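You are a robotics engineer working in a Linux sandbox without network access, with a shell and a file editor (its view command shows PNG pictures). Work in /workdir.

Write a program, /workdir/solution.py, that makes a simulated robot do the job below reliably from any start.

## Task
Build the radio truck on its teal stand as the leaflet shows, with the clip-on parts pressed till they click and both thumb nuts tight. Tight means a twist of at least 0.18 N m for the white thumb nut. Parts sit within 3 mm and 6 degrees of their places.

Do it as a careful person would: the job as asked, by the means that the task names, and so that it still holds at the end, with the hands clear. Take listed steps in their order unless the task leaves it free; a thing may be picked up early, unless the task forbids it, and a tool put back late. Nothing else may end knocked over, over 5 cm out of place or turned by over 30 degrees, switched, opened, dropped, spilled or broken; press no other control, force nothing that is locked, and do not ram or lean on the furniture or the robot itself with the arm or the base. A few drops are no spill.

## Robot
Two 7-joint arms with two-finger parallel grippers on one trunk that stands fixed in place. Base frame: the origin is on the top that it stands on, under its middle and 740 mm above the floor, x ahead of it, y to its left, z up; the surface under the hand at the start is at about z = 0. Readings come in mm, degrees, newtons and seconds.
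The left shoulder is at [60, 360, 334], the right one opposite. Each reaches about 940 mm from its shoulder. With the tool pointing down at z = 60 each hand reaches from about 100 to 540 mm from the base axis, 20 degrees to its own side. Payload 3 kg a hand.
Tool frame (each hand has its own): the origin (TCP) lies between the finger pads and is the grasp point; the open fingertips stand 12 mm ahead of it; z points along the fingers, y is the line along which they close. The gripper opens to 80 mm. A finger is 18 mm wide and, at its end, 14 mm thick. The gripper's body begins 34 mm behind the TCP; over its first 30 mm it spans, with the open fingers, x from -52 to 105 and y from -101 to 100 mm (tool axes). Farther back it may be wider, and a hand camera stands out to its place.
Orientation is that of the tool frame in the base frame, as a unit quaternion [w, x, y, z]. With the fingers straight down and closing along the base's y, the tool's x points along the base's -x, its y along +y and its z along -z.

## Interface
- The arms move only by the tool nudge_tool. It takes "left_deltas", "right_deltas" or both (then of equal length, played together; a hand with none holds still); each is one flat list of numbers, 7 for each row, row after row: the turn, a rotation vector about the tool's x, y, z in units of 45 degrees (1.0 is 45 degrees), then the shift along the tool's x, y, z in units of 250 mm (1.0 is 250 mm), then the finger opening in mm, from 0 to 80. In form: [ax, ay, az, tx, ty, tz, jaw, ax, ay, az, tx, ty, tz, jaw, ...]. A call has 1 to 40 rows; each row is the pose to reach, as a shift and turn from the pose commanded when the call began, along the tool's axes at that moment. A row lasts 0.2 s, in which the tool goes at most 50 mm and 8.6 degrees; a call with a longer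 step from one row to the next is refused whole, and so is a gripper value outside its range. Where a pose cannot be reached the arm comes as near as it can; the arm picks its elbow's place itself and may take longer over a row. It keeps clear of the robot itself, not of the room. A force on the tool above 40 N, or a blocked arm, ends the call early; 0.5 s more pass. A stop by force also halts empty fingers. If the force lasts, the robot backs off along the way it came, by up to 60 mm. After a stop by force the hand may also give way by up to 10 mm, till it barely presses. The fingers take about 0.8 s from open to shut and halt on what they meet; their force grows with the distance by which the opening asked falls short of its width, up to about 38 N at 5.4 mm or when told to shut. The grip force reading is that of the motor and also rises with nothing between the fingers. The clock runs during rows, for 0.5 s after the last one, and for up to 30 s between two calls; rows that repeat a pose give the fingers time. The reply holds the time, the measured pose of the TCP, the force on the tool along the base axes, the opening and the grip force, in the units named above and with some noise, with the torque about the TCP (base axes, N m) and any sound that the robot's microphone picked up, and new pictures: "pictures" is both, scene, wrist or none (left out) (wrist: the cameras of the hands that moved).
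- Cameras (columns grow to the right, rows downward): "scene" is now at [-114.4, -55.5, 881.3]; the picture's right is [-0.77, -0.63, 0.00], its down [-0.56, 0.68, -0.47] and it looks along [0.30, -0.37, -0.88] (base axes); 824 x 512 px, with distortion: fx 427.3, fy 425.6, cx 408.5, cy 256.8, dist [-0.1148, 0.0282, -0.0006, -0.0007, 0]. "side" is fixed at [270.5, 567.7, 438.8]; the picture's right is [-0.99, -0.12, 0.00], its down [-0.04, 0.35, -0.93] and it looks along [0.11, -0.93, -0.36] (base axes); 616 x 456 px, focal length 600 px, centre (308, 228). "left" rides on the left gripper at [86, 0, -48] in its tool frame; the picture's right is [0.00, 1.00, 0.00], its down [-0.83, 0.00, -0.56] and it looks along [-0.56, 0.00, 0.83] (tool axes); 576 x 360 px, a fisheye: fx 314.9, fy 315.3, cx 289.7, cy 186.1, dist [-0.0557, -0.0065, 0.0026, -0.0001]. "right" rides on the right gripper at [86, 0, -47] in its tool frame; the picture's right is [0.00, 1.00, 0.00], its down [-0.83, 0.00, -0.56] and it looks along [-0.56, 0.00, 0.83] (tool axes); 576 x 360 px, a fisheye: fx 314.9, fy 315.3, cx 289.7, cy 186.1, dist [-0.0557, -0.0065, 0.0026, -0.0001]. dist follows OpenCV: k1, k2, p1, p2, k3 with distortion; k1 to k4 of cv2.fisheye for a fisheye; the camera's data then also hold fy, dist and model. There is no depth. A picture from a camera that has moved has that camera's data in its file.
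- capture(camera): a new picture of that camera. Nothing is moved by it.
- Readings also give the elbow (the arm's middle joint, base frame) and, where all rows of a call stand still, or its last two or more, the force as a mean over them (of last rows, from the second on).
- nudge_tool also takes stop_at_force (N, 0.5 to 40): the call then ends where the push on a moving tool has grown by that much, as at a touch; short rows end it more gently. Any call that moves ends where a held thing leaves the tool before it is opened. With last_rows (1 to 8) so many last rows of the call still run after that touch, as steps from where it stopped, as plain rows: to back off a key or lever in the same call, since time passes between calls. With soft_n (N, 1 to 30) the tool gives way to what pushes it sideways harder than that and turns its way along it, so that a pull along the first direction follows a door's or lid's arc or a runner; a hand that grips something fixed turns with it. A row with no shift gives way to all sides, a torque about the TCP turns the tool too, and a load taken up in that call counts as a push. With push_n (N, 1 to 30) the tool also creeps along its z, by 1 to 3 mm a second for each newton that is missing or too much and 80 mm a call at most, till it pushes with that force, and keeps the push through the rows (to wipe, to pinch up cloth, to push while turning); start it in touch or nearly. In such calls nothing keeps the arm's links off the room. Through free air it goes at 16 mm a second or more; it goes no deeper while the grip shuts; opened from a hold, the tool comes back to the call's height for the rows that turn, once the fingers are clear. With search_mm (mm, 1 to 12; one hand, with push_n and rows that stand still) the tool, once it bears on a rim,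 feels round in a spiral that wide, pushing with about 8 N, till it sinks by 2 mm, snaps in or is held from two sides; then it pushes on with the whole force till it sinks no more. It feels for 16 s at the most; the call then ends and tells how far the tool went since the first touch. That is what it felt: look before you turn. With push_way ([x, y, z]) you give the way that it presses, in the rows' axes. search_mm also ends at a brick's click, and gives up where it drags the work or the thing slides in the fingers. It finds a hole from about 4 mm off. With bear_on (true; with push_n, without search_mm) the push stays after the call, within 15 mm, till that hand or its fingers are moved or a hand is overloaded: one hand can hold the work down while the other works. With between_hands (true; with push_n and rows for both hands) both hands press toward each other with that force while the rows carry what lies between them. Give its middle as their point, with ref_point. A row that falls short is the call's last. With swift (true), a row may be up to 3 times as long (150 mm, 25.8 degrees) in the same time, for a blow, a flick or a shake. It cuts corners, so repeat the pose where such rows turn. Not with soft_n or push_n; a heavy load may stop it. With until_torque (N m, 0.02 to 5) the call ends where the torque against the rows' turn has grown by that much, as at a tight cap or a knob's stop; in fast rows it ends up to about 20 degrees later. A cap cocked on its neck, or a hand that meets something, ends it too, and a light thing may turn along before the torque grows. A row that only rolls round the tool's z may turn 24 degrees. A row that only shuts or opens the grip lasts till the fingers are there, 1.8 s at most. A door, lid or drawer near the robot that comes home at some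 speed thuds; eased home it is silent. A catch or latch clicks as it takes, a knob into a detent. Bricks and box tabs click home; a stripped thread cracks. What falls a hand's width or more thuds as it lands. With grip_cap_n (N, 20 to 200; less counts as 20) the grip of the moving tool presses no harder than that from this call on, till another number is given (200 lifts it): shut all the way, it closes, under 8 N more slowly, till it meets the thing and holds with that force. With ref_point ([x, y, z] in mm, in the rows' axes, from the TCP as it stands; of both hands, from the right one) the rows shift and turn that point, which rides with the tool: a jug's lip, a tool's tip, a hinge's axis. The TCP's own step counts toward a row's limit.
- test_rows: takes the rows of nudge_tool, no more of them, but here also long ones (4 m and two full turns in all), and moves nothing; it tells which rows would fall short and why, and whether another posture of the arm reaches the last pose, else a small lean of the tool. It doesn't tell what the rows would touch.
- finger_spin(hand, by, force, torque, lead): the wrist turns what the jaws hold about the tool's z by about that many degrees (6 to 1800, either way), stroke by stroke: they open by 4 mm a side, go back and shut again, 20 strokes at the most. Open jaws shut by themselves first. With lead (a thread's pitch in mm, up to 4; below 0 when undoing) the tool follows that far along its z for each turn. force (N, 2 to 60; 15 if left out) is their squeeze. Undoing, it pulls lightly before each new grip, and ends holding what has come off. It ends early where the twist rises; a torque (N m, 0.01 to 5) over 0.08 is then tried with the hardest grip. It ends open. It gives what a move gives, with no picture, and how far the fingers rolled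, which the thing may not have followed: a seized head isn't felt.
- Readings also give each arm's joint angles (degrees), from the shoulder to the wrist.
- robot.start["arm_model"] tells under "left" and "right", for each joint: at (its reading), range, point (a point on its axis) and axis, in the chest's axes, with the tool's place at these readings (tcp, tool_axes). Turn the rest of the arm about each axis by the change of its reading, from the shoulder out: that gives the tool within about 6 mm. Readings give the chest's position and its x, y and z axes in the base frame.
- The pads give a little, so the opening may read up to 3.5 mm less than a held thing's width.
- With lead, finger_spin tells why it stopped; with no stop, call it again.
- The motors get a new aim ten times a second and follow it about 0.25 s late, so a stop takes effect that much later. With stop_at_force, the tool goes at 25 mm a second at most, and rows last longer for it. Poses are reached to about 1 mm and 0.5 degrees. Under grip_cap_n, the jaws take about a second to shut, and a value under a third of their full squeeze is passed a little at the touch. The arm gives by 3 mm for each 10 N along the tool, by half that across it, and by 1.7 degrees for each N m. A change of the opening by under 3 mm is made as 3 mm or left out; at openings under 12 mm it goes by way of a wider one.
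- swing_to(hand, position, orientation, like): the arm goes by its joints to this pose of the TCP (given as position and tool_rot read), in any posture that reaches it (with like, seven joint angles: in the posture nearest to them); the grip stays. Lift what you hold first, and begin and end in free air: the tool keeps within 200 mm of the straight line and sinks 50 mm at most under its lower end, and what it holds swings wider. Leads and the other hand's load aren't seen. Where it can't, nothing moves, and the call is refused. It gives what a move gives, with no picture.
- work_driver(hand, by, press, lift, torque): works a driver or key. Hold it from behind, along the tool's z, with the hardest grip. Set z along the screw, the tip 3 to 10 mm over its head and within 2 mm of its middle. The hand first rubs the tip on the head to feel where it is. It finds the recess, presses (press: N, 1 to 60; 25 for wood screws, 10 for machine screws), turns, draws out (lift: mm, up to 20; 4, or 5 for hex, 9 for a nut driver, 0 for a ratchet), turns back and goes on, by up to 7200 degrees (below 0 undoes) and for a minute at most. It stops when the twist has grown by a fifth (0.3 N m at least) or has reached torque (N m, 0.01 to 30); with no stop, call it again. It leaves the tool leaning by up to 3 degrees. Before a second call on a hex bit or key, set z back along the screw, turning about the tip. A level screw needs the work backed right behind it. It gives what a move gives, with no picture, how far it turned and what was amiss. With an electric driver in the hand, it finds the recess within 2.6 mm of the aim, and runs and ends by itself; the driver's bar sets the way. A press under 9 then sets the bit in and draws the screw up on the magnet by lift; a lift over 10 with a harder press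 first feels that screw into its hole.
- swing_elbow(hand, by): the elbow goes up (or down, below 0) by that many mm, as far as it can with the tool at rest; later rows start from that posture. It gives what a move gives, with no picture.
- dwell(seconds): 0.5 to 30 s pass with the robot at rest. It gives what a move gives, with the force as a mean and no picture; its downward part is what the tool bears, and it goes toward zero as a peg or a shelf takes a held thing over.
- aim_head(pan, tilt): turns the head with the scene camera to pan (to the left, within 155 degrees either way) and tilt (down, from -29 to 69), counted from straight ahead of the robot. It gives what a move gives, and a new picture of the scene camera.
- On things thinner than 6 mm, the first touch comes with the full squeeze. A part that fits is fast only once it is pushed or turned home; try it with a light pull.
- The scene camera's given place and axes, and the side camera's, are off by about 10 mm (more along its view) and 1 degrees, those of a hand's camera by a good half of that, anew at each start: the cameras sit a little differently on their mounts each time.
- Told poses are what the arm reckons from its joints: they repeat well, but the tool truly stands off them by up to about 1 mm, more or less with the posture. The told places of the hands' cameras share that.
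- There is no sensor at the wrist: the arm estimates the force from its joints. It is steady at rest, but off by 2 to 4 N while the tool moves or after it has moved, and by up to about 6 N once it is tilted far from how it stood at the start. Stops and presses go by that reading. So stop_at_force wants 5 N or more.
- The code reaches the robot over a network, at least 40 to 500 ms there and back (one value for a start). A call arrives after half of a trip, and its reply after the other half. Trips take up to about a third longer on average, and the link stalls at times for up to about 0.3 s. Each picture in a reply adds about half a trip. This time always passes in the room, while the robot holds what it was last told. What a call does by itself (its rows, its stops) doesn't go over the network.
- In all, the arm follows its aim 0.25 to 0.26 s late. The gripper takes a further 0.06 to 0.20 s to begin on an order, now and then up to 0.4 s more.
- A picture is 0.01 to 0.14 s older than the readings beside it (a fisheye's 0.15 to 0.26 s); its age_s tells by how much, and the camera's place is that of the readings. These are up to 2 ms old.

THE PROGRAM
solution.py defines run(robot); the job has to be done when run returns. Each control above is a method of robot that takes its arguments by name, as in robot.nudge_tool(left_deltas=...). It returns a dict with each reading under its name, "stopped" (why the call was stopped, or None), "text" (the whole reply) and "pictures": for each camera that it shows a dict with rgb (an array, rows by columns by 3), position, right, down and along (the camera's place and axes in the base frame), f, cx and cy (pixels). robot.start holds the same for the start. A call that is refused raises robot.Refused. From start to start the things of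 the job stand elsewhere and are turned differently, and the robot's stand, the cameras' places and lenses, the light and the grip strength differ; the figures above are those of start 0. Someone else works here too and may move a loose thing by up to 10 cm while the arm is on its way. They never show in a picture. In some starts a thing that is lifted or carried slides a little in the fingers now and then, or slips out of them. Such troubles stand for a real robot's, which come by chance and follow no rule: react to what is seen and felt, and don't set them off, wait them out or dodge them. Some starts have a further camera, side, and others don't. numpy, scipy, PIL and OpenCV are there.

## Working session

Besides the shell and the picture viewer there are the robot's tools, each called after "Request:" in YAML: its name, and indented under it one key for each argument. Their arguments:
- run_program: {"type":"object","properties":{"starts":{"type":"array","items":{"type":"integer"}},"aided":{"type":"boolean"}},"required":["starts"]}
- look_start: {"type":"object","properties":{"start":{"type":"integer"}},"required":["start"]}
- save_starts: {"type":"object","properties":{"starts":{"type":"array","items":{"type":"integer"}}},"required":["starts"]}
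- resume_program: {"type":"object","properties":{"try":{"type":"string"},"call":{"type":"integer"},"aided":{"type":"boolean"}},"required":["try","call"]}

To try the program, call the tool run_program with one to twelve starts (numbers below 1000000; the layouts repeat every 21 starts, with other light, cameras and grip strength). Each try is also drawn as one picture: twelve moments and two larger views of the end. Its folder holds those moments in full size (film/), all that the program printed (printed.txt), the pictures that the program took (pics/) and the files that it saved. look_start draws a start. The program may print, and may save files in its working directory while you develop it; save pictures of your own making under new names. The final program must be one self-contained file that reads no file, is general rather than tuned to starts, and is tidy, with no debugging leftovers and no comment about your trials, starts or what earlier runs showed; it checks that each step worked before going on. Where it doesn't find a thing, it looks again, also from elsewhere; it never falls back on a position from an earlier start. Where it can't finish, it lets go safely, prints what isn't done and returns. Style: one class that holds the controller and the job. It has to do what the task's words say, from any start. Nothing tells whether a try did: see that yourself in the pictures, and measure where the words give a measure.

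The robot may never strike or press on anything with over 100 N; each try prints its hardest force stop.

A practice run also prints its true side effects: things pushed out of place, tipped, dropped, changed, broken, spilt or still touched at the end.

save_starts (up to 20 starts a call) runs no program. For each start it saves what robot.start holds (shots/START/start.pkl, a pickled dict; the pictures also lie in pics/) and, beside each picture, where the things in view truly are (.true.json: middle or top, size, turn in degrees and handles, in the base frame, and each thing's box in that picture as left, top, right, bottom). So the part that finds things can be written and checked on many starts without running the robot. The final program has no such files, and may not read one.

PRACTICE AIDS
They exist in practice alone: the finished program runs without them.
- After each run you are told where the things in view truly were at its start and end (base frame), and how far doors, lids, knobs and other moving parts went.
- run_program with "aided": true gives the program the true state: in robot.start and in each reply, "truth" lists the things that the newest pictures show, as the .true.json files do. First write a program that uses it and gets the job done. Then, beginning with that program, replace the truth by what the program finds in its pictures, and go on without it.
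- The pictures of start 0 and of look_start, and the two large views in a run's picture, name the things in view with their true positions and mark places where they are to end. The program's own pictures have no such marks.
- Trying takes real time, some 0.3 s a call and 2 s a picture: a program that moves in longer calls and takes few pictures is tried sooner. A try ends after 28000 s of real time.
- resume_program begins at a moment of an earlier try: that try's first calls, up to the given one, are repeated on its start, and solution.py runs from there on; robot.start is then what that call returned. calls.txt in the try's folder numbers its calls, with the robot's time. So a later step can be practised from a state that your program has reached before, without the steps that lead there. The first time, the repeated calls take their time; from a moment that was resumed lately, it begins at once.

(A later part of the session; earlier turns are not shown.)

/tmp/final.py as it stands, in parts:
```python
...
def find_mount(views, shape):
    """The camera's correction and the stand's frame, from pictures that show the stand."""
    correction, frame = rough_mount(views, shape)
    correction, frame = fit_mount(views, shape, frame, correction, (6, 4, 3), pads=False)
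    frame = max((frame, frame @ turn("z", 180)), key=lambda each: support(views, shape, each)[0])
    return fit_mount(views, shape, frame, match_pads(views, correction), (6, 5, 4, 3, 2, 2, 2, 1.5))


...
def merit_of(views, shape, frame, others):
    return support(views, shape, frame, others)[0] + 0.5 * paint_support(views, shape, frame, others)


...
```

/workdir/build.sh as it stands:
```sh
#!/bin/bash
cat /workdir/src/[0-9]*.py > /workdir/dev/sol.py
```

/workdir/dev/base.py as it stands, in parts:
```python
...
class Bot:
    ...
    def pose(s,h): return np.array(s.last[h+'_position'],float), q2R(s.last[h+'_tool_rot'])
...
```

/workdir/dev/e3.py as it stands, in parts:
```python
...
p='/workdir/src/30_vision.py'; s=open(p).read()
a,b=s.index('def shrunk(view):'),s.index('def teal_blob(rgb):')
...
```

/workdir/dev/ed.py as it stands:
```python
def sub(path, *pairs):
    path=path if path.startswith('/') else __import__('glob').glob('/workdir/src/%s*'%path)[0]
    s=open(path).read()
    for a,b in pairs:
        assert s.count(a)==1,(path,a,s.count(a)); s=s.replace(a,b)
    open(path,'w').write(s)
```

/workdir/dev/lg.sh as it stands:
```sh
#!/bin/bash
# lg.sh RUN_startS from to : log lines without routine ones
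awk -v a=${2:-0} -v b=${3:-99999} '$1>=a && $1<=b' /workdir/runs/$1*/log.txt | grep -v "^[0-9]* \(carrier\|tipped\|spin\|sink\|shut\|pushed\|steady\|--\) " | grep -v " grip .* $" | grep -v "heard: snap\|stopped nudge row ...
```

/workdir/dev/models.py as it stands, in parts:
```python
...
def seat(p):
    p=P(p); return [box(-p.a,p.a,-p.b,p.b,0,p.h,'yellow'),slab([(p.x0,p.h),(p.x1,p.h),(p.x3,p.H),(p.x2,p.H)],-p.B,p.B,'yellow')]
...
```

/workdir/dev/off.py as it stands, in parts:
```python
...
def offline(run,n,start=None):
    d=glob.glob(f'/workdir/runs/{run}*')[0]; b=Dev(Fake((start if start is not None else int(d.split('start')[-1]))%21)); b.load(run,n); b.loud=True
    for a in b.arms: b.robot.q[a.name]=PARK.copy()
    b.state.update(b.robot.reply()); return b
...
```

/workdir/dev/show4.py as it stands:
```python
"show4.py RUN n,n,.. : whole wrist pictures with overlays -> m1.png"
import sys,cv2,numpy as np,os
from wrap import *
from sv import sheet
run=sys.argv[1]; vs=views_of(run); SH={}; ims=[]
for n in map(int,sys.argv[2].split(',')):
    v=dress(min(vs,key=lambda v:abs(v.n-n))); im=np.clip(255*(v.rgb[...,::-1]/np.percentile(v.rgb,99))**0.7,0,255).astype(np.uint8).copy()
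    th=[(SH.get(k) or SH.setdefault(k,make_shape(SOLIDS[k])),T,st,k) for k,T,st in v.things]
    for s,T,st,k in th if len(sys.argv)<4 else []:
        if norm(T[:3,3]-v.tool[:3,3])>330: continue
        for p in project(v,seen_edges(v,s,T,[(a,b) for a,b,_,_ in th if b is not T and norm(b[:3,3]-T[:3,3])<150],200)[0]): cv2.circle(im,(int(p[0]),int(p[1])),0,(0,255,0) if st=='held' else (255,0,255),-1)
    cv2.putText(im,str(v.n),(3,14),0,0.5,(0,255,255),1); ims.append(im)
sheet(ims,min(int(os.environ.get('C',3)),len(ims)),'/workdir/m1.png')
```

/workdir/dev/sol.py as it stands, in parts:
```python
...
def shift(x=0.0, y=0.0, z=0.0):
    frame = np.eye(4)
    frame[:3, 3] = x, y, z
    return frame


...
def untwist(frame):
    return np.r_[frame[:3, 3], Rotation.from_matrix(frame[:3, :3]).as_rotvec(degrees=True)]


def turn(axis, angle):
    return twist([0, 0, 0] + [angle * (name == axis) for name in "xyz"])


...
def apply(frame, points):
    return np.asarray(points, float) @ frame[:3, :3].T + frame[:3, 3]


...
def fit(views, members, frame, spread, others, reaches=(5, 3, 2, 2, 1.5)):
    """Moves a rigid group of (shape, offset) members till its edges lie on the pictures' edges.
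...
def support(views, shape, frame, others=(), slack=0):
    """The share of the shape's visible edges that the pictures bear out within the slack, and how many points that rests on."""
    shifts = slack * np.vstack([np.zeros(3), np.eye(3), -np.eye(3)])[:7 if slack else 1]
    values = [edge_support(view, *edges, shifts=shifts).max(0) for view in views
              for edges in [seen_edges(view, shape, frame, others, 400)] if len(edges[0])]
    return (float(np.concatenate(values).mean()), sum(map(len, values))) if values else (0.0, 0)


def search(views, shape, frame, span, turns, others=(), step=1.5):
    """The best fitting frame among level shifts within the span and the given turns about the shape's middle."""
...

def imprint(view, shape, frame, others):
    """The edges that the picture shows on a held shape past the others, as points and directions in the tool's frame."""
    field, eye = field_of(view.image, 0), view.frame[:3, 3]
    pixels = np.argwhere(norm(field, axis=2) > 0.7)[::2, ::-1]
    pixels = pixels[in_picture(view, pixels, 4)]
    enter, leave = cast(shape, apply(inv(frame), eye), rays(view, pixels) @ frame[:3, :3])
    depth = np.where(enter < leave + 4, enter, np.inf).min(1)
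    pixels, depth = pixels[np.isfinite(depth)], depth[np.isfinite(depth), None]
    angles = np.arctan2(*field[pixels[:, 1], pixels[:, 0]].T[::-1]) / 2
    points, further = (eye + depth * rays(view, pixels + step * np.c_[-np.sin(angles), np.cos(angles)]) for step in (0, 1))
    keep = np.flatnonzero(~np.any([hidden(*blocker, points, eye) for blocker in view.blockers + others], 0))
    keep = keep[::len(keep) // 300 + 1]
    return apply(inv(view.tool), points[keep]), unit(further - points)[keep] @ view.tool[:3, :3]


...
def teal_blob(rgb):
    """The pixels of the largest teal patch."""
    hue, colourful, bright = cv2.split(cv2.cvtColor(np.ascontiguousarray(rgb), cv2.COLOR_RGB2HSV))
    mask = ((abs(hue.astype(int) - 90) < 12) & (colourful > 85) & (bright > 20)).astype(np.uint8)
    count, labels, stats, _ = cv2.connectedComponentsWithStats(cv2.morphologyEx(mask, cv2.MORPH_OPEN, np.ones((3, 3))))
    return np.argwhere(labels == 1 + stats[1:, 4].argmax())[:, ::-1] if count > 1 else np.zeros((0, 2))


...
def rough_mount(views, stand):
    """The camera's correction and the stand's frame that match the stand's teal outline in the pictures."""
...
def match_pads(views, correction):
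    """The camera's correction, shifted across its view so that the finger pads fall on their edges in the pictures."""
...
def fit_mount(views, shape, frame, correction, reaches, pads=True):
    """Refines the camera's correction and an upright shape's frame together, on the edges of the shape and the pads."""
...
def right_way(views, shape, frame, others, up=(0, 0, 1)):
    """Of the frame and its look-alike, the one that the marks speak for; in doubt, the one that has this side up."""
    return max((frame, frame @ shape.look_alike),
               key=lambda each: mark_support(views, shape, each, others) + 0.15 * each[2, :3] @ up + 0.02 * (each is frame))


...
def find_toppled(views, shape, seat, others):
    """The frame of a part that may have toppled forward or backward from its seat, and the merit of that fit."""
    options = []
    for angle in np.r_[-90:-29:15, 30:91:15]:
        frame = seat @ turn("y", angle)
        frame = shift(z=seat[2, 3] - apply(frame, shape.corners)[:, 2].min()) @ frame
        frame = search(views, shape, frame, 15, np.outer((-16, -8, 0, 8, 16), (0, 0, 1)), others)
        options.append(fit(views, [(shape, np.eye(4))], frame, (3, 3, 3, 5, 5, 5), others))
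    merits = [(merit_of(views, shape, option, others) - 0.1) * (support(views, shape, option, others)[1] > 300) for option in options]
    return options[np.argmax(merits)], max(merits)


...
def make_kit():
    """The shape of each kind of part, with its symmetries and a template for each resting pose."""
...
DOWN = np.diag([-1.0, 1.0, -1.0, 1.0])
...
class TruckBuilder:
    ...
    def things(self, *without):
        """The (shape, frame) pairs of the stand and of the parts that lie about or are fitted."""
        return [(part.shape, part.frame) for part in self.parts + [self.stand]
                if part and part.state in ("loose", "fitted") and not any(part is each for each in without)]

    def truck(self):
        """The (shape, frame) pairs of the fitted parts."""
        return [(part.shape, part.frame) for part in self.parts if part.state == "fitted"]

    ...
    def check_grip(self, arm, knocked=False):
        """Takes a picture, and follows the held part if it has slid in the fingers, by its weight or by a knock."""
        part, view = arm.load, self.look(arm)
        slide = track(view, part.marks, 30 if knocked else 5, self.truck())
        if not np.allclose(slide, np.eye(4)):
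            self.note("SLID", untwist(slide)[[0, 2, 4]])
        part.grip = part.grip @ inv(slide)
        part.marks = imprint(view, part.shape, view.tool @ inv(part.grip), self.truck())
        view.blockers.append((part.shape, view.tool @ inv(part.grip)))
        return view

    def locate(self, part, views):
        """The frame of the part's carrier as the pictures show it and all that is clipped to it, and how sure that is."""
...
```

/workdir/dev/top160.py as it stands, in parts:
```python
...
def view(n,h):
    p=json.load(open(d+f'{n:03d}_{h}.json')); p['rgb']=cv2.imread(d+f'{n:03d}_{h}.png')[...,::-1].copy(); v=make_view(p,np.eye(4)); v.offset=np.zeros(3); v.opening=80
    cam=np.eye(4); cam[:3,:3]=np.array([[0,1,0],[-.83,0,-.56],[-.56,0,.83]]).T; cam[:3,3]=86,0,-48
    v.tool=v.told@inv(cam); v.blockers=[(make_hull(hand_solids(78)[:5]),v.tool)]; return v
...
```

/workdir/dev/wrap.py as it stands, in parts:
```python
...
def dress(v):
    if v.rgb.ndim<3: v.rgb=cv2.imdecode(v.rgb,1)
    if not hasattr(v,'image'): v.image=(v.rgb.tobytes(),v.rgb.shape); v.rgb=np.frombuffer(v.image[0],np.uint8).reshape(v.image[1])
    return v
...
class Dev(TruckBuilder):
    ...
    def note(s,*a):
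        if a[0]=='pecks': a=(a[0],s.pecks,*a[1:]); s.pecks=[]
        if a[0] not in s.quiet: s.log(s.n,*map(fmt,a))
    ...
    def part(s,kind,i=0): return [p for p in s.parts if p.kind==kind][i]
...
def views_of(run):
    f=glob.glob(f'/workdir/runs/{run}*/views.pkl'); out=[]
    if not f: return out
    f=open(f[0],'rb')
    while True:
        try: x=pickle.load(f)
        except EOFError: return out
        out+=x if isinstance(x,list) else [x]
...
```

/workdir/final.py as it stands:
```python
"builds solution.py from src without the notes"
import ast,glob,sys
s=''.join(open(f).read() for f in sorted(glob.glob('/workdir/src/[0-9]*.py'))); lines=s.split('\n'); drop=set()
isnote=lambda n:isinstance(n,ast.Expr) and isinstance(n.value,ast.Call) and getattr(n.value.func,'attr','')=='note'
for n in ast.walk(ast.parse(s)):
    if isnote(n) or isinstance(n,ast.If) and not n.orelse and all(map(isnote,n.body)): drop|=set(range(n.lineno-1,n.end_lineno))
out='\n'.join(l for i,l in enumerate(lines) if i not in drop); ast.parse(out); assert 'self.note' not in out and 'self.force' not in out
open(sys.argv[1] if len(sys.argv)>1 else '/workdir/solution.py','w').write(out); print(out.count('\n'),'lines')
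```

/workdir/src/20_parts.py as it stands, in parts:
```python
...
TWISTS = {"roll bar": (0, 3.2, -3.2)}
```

View /workdir/m1.png

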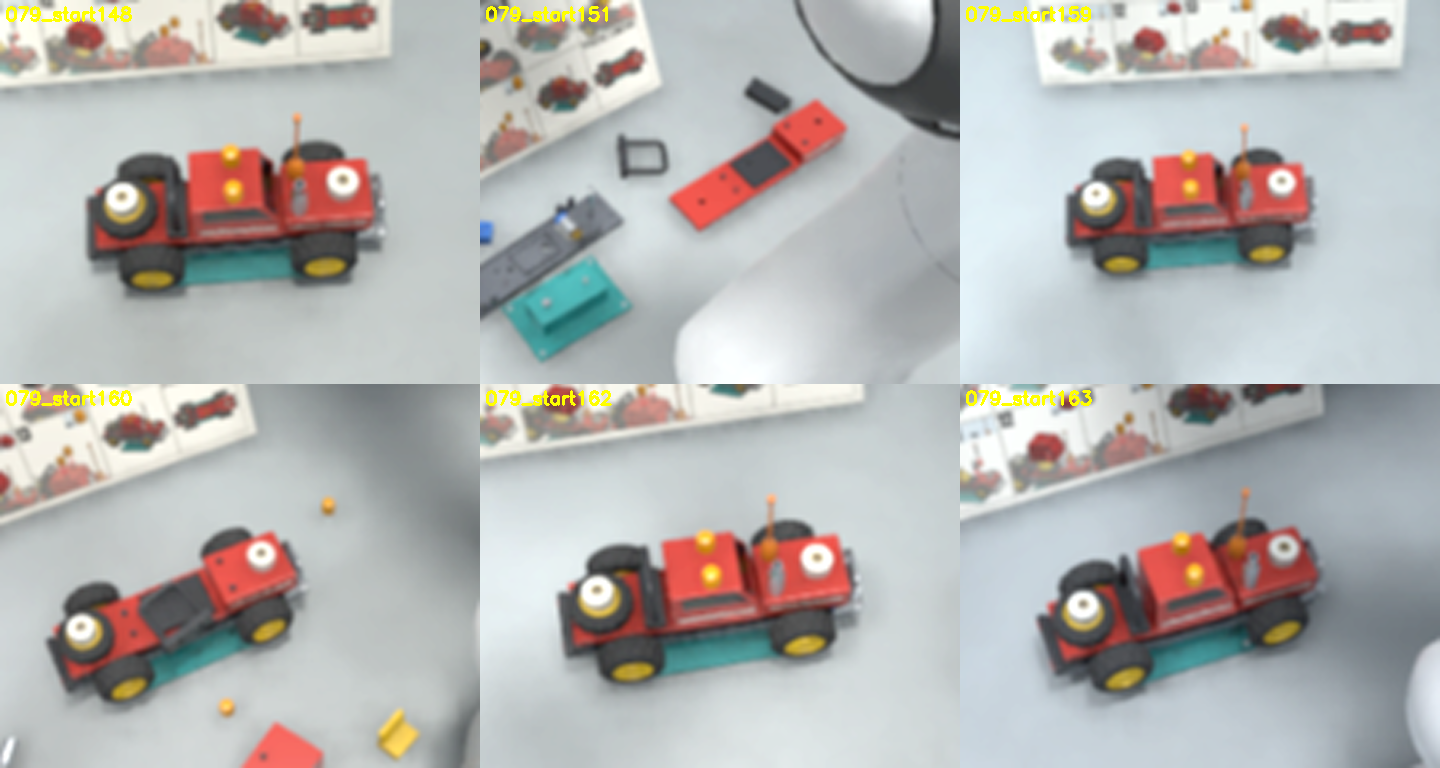

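```bash
cd /workdir/dev; cat > m152.py <<'E'
import sys,glob
from wrap import *
kit=make_kit(); sh=kit['stand']
def fm(views,shape,log):
    rough,start=rough_mount(views,shape); options=[]
    for correction in (rough,np.eye(4)):
        correction,frame=fit_mount(views,shape,start,correction,(8,6,4,3),pads=False)
        for _ in range(3):
            correction,frame=fit_mount(views,shape,frame,match_pads(views,correction),(6,5,4,3,2,2,2,1.5))
            frame=right_way(views,shape,frame,[])
            log.append('%.2f'%support(views,shape,frame)[0])
        log.append(str(untwist(correction).round(1))+str(untwist(frame)[[0,1,5]].round(1))+' |')
for run in sys.argv[1:]:
  vs=views_of(run)
  ms=[l.split() for l in open(f'/workdir/runs/{run}/log.txt',errors='ignore') if ' mount ' in l]
  for m in ms:
    n,h=int(m[0]),m[2]; w=[dress(v) for v in vs if v.hand==h and v.n<=n]; w=[v for v in w if len(teal_blob(v.rgb))>1500]
    log=[]; t=time.time(); fm(w,sh,log); print(run[-3:],h,m[-2],' '.join(log),'%.1fs'%(time.time()-t),flush=True)
E
../py m152.py 079_start151 079_start160 079_start163 2>&1 | cut -c1-220
```

```text
151 left [0.51 0.51 0.51 0.51 [ 0.9 -0.8  8.   0.2  0.4 -0.1][ 325.1 -299.7  -90.2] | 0.51 0.51 0.51 [ 0.9 -0.8  8.   0.2  0.4 -0.1][ 325.1 -299.7  -90.2] | 2.2s
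151 right [0.11 0.62 0.61 0.61 [ 5.5  0.1  3.3 -0.6  0.3  0.1][ 324.6 -299.4  -90.1] | 0.62 0.61 0.61 [ 5.5  0.1  3.3 -0.6  0.3  0.2][ 324.6 -299.4  -90.1] | 2.2s
151 right [0.48 0.62 0.63 0.62 [ 5.7  0.8  3.3 -0.4  0.2  0.2][ 324.5 -299.4  -90.1] | 0.62 0.63 0.62 [ 5.7  0.8  3.3 -0.4  0.2  0.2][ 324.5 -299.4  -90.1] | 4.2s
160 left [0.68 0.68 0.68 0.68 [ 6.5  0.4  6.8 -0.6  0.2 -0.5][ 324.9 -100.1  -90.2] | 0.68 0.68 0.68 [ 6.5  0.4  6.8 -0.6  0.2 -0.5][ 324.9 -100.1  -90.2] | 2.2s
160 right [0.59 0.59 0.59 0.59 [ 4.1  6.3  7.7 -1.   0.3 -0.5][324.7 -98.9 -89.9] | 0.19 0.59 0.59 [ 4.1  6.3  7.7 -1.   0.3 -0.5][324.7 -98.8 -89.9] | 2.1s
163 left [0.39 0.39 0.39 0.39 [ 4.4 -7.1  7.7 -0.2 -0.  -0.2][ 324.9 -200.4  -89.9] | 0.09 0.08 0.08 [ -0.  -10.6  -1.2   0.1   1.1  -0.5][ 326.4 -201.8   90.7] | 2.1s
163 right [0.53 0.53 0.53 0.53 [ 1.7 -0.8 12.  -1.  -0.3  0.4][ 324.2 -199.6  -90. ] | 0.53 0.53 0.53 [ 1.7 -0.8 12.  -1.  -0.3  0.4][ 324.2 -199.6  -90. ] | 2.1s
```

```bash
cd /workdir; ./py dev/show4.py 079_start163 523,533,549,686; grep -a "geared" runs/079_start163/printed.txt | tail -3 | cut -c1-200; ls runs/079_start163 | head -20
```

```text
calls.txt
film
film.png
log.txt
pics
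printed.txt
solution.py
state1078.pkl
state108.pkl
state1104.pkl
state1129.pkl
state1156.pkl
state1184.pkl
state1242.pkl
state125.pkl
state1273.pkl
state158.pkl
state177.pkl
state196.pkl
state202.pkl
```

View /workdir/m1.png

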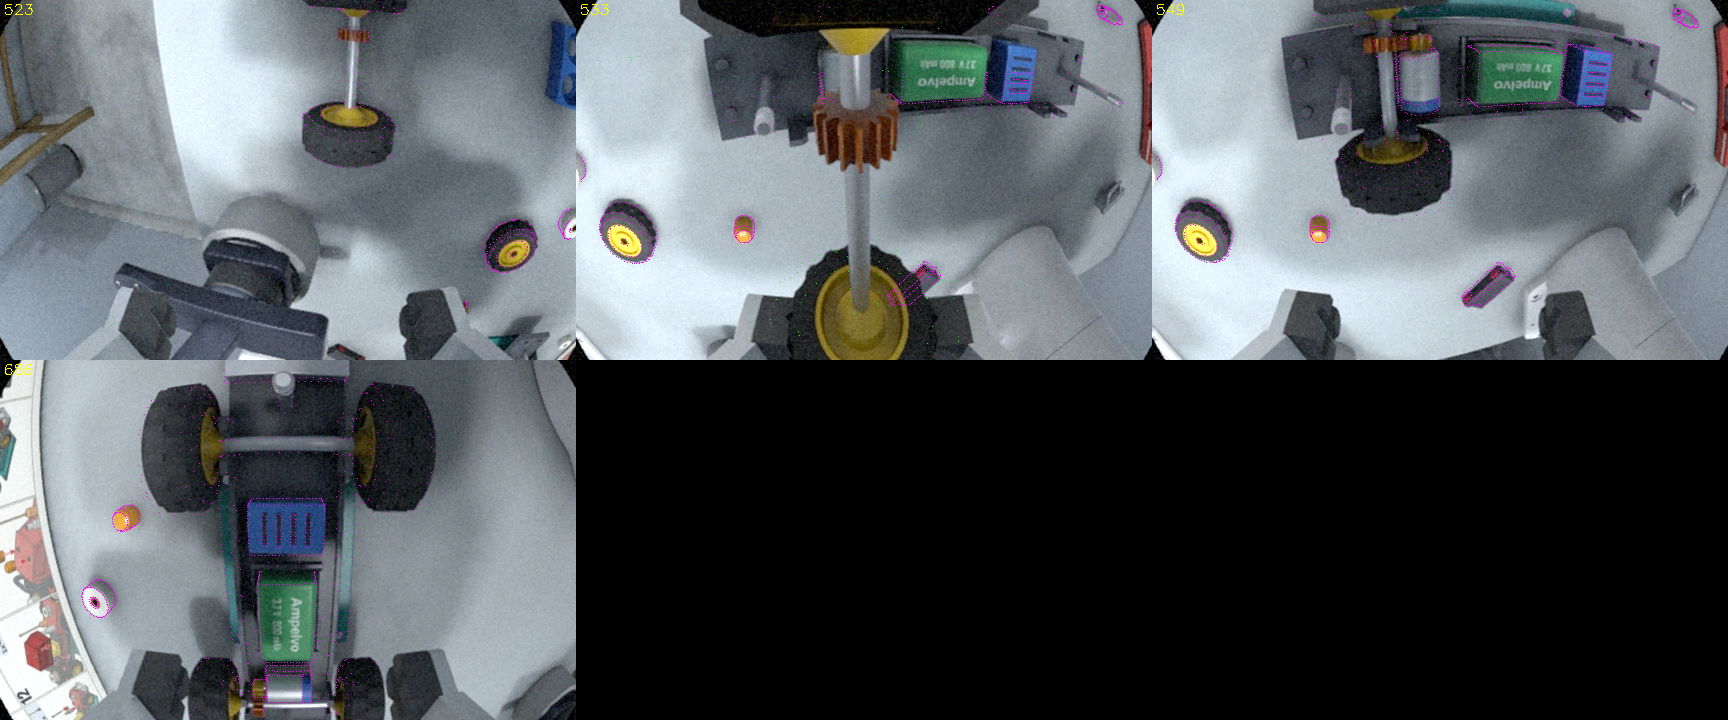

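```bash
cd /workdir/dev; cat > /tmp/e.py <<'E'
from ed import sub
sub('30_', ('''    correction, frame = rough_mount(views, shape)
    correction, frame = fit_mount(views, shape, frame, correction, (6, 4, 3), pads=False)
    frame = max((frame, frame @ turn("z", 180)), key=lambda each: support(views, shape, each)[0])
    return fit_mount(views, shape, frame, match_pads(views, correction), (6, 5, 4, 3, 2, 2, 2, 1.5))''',
'''    (rough, start), options = rough_mount(views, shape), []
    for correction in (rough, np.eye(4)):
        correction, frame = fit_mount(views, shape, start, correction, (8, 6, 4, 3), pads=False)
        for _ in range(3):
            correction, frame = fit_mount(views, shape, frame, match_pads(views, correction), (6, 5, 4, 3, 2, 2, 2, 1.5))
            frame = right_way(views, shape, frame, [])
        options.append((support(views, shape, frame)[0], correction, frame))
    _, correction, frame = max(options, key=lambda option: option[0])
    return fit_mount(views, shape, frame, correction, (2, 1.5))'''))
E
PYTHONPATH=. ../py /tmp/e.py; cd ..; ./build.sh; ./py dev/heldfit.py 'roll bar' 077 079 076 2>&1 | cut -c1-200 | head -40; grep -n "TWISTS\|^STUD\|def peck_places" -A3 src/*.py | head -50
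```

```text
077126 [-0.4 -0.6  0.3  0.  -0.5 -0.1] 0.80>0.91 [-0.0, -0.5, -0.5] p1>0.53 at [0.2 0.4 0.1] fx -0.3 
077128 [ 0.7 -0.3  0.   0.2 -0.9 -0.1] 0.93>0.95 [1.6, 1.6, -0.9] p1>0.18 at [ 0.   0.  -0.2] fx -0.9 
077129 [-1.3  0.3 -0.6  0.1 -0.2  0.8] 0.61>0.91 [1.8, 1.6, -0.6] p10>2.1 at [ 0.8  0.  -0.1] fx 0.2 
077135 [-1.7  1.4 -1.4 -0.7 -0.4  0.7] -0.03>0.95 [0.9, 0.9, 1.1] p3>1.9 at [ 0.8  0.5 -3.1] fx 1.9 
077137 [ 0.3  1.9 -1.4  0.4 -0.1  0.1] -0.04>0.95 [1.9, 1.7, 1.5] p7>0.4 at [-1.3 -0.8 -0. ] fx 0.2 
077140 [-1.3  0.4  0.1 -0.2 -0.4  1.1] 0.66>0.86 [-0.3, 0.6, -0.4] p1>1.96 at [ 0.9  0.3 -0.1] fx 0.5 
079148 [ 0.4  1.2 -1.5  0.4 -1.4  0.8] 0.00>0.95 [1.1, 0.1, -1.8] p10>0.9 at [ 0.7 -0.8 -0.2] fx -1.1 
079159 [ 0.2  0.5 -0.1 -0.3 -0.4 -0.5] 0.81>0.92 [1.7, 1.5, 1.0] p1>0.48 at [-0.1  0.1 -0.1] fx 0.9 
079160 [ 0.7 -0.  -0.4 -1.   0.6  2.5] 0.69>0.88 [0.6, -0.4, 0.6]  
079162 [-0.9 -0.2 -1.6 -0.8 -1.   1.1] 0.29>0.89 [0.4, 2.2, -1.5] p10>1.0 at [ 0.7 -0.5 -0. ] fx -0.8 
079163 [-0.5 -0.1 -0.  -0.3 -1.1 -0.2] 0.91>0.90 [1.1, 1.2, 1.2] p3>2.2 at [ 0.   0.5 -3.2] fx 1.2 BACK
079163 [-0.4  0.8 -1.3 -0.6 -0.9  0.2] 0.09>0.73 [1.5, 1.6, 0.6] p1>1.90 at [-0.1 -0.4 -0. ] fx 0.5 
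076122 [ 0.4  1.2 -1.1  0.2 -1.   0.8] 0.20>0.93 [-0.4, 0.3, -0.1] p1>1.02 at [ 0.4 -0.4 -0.1] fx 0.3 
076124 [-1.2  0.2 -1.5 -0.4 -0.   0.6] 0.26>0.93 [0.6, 0.8, 1.1] p13>1.2 at [ 0.6 -0.  -0.1] fx 1.7 
076127 [ 0.3 -1.1  0.4 -0.2 -0.3  0.2] 0.59>0.93 [1.5, 1.6, 0.4] p1>0.29 at [-0.2  0.6  0.2] fx 0.2 
076136 [ 0.3 -0.6  0.2 -0.9 -1.9  0.8] 0.76>0.86 [-0.7, -0.1, -0.1] p1>1.66 at [-0.6  0.7  0. ] fx -0.7 
076139 [ 1.4  0.7 -0.4  0.1  0.3 -2.8] 0.69>0.89 [-0.1, -0.4, -0.4] p8>0.9 at [-1.4 -0.8  3.3] fx -1.8 
src/20_parts.py:186:STUD = 3.7
src/20_parts.py-187-# The pitch of the posts' thread, and how far above its seat a nut begins on it.
src/20_parts.py-188-PITCH, THREAD = 1.0, 6.0
src/20_parts.py-189-# How far above its seat a part first meets what it goes on; studs stand 4 mm high.
--
src/20_parts.py:200:TWISTS = {"roll bar": (0, 3.2, -3.2)}
--
src/45_grip.py:110:def peck_places():
src/45_grip.py-111-    """Level shifts that cover the doubt about where the studs are, from the middle out and now and then back there."""
src/45_grip.py-112-    def ring(radius, first, step):
src/45_grip.py-113-        return [radius * turn("z", angle)[:3, 0] for angle in range(first, 360, step)]
--
src/75_seat.py:78:        goals = [shift(*place) @ seat @ turn("z", angle) @ part.grip for place in peck_places() for angle in TWISTS.get(part.kind, (0,))]
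src/75_seat.py-79-        while goals:
src/75_seat.py-80-            goal = goals.pop(0)
src/75_seat.py-81-            height = self.peck(arm, goal, helpers)
```

```bash
cd /workdir/dev; cat > /tmp/e.py <<'E'
from ed import sub
sub('55_', ('''        part.grip = part.grip @ inv(slide)
''','''        part.grip = part.grip @ inv(slide)
        if part.kind in TWISTS:
            self.note("refit", untwist(part.grip @ inv(view.tool) @ refit(view, part.shape, view.tool @ inv(part.grip), self.truck())))
            part.grip = inv(refit(view, part.shape, view.tool @ inv(part.grip), self.truck())) @ view.tool
'''))
sub('30_', ('''def imprint(view''','''def refit(view, shape, frame, others):
    """The frame of a held shape, corrected by its edges if the picture shows these plainly."""
    middle = shift(*apply(frame, shape.middle))
    fitted = fit([view], [(shape, inv(middle) @ frame)], middle, (3, 3, 3, 4, 4, 4), others, (8, 5, 3, 2, 2, 1.5)) @ inv(middle) @ frame
    return fitted if support([view], shape, fitted, others)[0] > max(0.7, support([view], shape, frame, others)[0] + 0.03) else frame


def imprint(view'''))
sub('35_', ('''    """The frame of a part that may have toppled forward or backward from its seat, and the merit of that fit."""
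    options = []
''','''    """The frame of a part that may have toppled from its seat or lie flat near it, and the merit of that fit."""
    options = [search(views, shape, shift(*seat[:3, 3]) @ each.pose, 54, np.outer(each.turns, (0, 0, 1)), others, 3)
               for each in shape.templates[1:]]
'''),('''        frame = search(views, shape, frame, 15, np.outer((-16, -8, 0, 8, 16), (0, 0, 1)), others)
        options.append(fit(views, [(shape, np.eye(4))], frame, (3, 3, 3, 5, 5, 5), others))
''','''        options.append(search(views, shape, frame, 15, np.outer((-16, -8, 0, 8, 16), (0, 0, 1)), others))
    options = [fit(views, [(shape, np.eye(4))], option, (3, 3, 3, 5, 5, 5), others) for option in options]
'''))
E
PYTHONPATH=. ../py /tmp/e.py; cd ..; ./build.sh; grep -n "^LONG" src/*.py; W=150 dev/lg.sh 079_start160 850 1110 | grep -av "carrier\|pushed" | cut -c1-150 | head -40; ls runs/079_start160/*.pkl | tr '\n' ' ' | sed 's/runs.079_start160.state//g'
```

```text
src/45_grip.py:39:LONG = AXLES + ("chassis", "body")
854 same roll bar 0.77 
918   SLIP  []
931 inspect roll bar 0.77 0.24 [0.4 0.3 0.3 -0.6 -0.3 1.0]
931 toppled [13.2 -3.2 9.2 -2.7 90.5 -1.3] 0.31
957 seek roll bar 13 [roll bar]
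1019 seek roll bar 28 [roll bar]
1089 review exhaust 0.47
1089 seek roll bar 28 [roll bar]
1101 inspect roll bar 1.04 0.22 [-0.6 -0.6 -0.5 -1.1 -0.0 1.0]
1101 toppled [12.2 -2.9 7.8 -3.2 89.3 -3.3] 0.35
107.pkl 1089.pkl 1255.pkl 127.pkl 1291.pkl 1447.pkl 146.pkl 1476.pkl 163.pkl 219.pkl 257.pkl 279.pkl 329.pkl 356.pkl 388.pkl 417.pkl 455.pkl 477.pkl 482.pkl 502.pkl 522.pkl 574.pkl 609.pkl 648.pkl 699.pkl 735.pkl 781.pkl 823.pkl 86.pkl runs/079_start160/views.pkl 
```

```bash
cd /workdir/dev; cat > top3.py <<'E'
from off import *
run='079_start160'; b=offline(run,1089); p=b.part('roll bar'); vs=[dress(v) for v in views_of(run)]
print([(untwist(t.pose).round(),len(t.turns)) for t in p.shape.templates])
for lo,hi in((919,931),(1090,1101)):
    w=[v for v in vs if lo<=v.n<=hi]; seat=b.locate(p,w)[0]@p.seat; oth=b.things(p)
    t=time.time(); f,m=find_toppled(w,p.shape,seat,oth); print(len(w),untwist(inv(seat)@f).round(1),apply(f,p.shape.middle).round(),m,time.time()-t,flush=True)
p.frame=f; p.state='loose'
for fn in(b.plan_fitting,b.plan_shift):
    t=time.time(); q=fn(p); print(q and (q.arm.name,q.cost,untwist(q.hold@inv(DOWN)),q.gap,[int(np.degrees(np.arccos(-w.goal[2,2]))) for w in(q.pick,q.place)]),time.time()-t)
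E
timeout 200 ../py top3.py 2>&1 | cut -c1-220
```

```text
[(array([-0.,  0.,  0.,  0.,  0.,  0.]), 27), (array([ 29.,   0.,  10.,  -0., -97.,  -0.]), 76), (array([ 0., 29., 27., 92.,  0.,  0.]), 60), (array([ -0.,   0.,  58.,   0., 180.,   0.]), 27)]
1089 carrier [0.7 0.9 -1.2 0.1 0.2 -0.0] 0.63 1308
4 [ 46.  -39.4   7.4 -58.4 -78.6 -59.3] [314. -90.  76.] 0.44148272807946987 15.917120456695557
1089 carrier [1.1 0.8 -1.7 0.1 0.1 -0.1] 0.64 1332
4 [ 47.6 -39.9   7.3 -59.  -80.4 -58.8] [314. -92.  75.] 0.576274129782159 15.869847297668457
None 0.20019268989562988
('right', np.float64(2.593675127680375), array([ 12.14,   2.78,   4.  , -64.26,  76.58, -76.58]), np.float64(4.0), [13, 11]) 1.9690971374511719
```

```bash
cd /workdir/dev; cat > /tmp/e.py <<'E'
from ed import sub
sub('35_', ('''for each in shape.templates[1:]]''','''for each in shape.templates if abs(each.pose[2, 2]) < 0.5]'''),
 ('''(merit_of(views, shape, option, others) - 0.1) *''','''(merit_of(views, shape, option, others) - 0.05) *'''))
E
PYTHONPATH=. ../py /tmp/e.py; cd ..; ./build.sh; ./py final.py; ./py dev/lint.py solution.py; grep -n "refit" solution.py | cut -c1-160; wc -l solution.py; cat > dev/smoke.py <<'E'
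from off import *
kit=make_kit(); sh=kit['stand']; vs=views_of('079_start151')
w=[dress(v) for v in vs if v.hand=='right' and v.n<=67]; w=[v for v in w if len(teal_blob(v.rgb))>1500]
c,f=find_mount(w,sh); print(untwist(c).round(1),untwist(f).round(1),support(w,sh,f))
vs=views_of('079_start160'); v=dress(min(vs,key=lambda v:abs(v.n-854))); sh=kit['roll bar']
T=[T for k,T,s in v.things if s=='held'][0]; oth=[(kit[k],F) for k,F,s in v.things if s=='fitted']; v.blockers=v.blockers[:3]
print(untwist(inv(T)@refit(v,sh,T,oth)).round(1))
E
./py dev/smoke.py 2>&1 | cut -c1-200
```

```text
2784 lines
class TruckBuilder
unused method __init__
unused fn run
unused var plan_drag {'fine'}
unread fields []
long Counter({120: 111, 130: 38}) 139
nodoc ['shift', 'untwist', 'turn', 'apply', 'unit', 'box', 'slab', 'rod', 'peg', 'disc', 'thinned_points', 'stud', 'sockets', 'stand_solids', 'chassis_solids', 'body_solids', 'axle_solids', 'spins', 'flipped', 'socket_marks', 'patch', 'smoothed', 'bent', 'rays', 'on_level', 'in_picture', 'sample', 'field_of', 'head_ray', 'hues', 'likeness', 'hues_at', 'merit_of', 'footprint', 'make_chain', 'tool_of', 'ball_centres', 'thinned', 'rests_firmly', 'run', 'merits', 'misfit', 'ring', '__init__', 'make_arm', 'tool', 'joints', 'other', 'set_jaw', 'look', 'hover_beside', 'park', 'best_postures', 'set_stand', 'table_cells', 'open_table', 'seat_frame', 'let_go', 'far_post', 'plan_thumbing', 'build', 'measure', 'clear', 'onward']
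274 # Where the polished exhaust mirrors the lights when it lies; its outline is faint, for there it mirrors the table.
303 # Parts that look much the same when turned over or round: that turn, and the marks that tell the two ways apart.
304 # A mark has points on it, points beside it, and their least difference in red over green, blue over green and brightness.
305 # A part without such marks is told by the edges that it has only one way round.
332 # The edges of a finger's dark pad that the hand's camera sees, in the tool frame with the fingers shut.
359 # In the leaflet's order: each part, what it goes on, and where on that.
368 # How high a part stands over its seat while it rests on top of the studs.
370 # The pitch of the posts' thread, and how far above its seat a nut begins on it.
372 # How far above its seat a part first meets what it goes on; studs stand 4 mm high.
374 # How far above its seat the body meets the front post a second time, at the hole in its hood.
376 # Parts that hide their seat from the hand's camera.
378 # Parts far out on the chassis, which tips off its stand unless its other end is held down while they are pressed.
380 # Parts that might fall off if they were let go before they click.
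382 # Turns about the upright to try on a part that is held by round legs, between which it can twist unseen.
750 # Logarithms of red over green, blue over green and brightness over the table's, then how far each may stray.
758 # Large and plainly coloured parts are found first, so that small grey ones are not mistaken for bits of them.
762 # Parts that look much the same standing and lying.
1244 # Where the pads may pinch a part: the point between them, the axis along which they close, the width there and a cost.
1274 # Parts that are held by a soft tyre, which gives by up to 20 mm in the grip.
1276 # Parts whose far end may sag in the grip.
1278 # Where the fingertips may press a part home: the point, and the radius of a small top there.
1284 # The gap on each side of the part, the margin round the fingers, and what so little room costs.
599:def refit(view, shape, frame, others):
1970:            part.grip = inv(refit(view, part.shape, view.tool @ inv(part.grip), self.truck())) @ view.tool
2784 solution.py
[ 5.5  0.1  3.3 -0.6  0.3  0.2] [ 324.6 -299.4    0.    -0.    -0.   -90.1] (0.6101686358451843, 2356)
[ 0.7 -0.  -0.4 -1.   0.6  2.5]
```

```bash
cd /workdir; cp solution.py final_080.py; free -m | head -2; df -h /workdir | tail -1
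```

```text
               total        used        free      shared  buff/cache   available
Mem:            3984         462        2399          13        1393        3522
/dev/vda        252G   20G   62G  25% /
```

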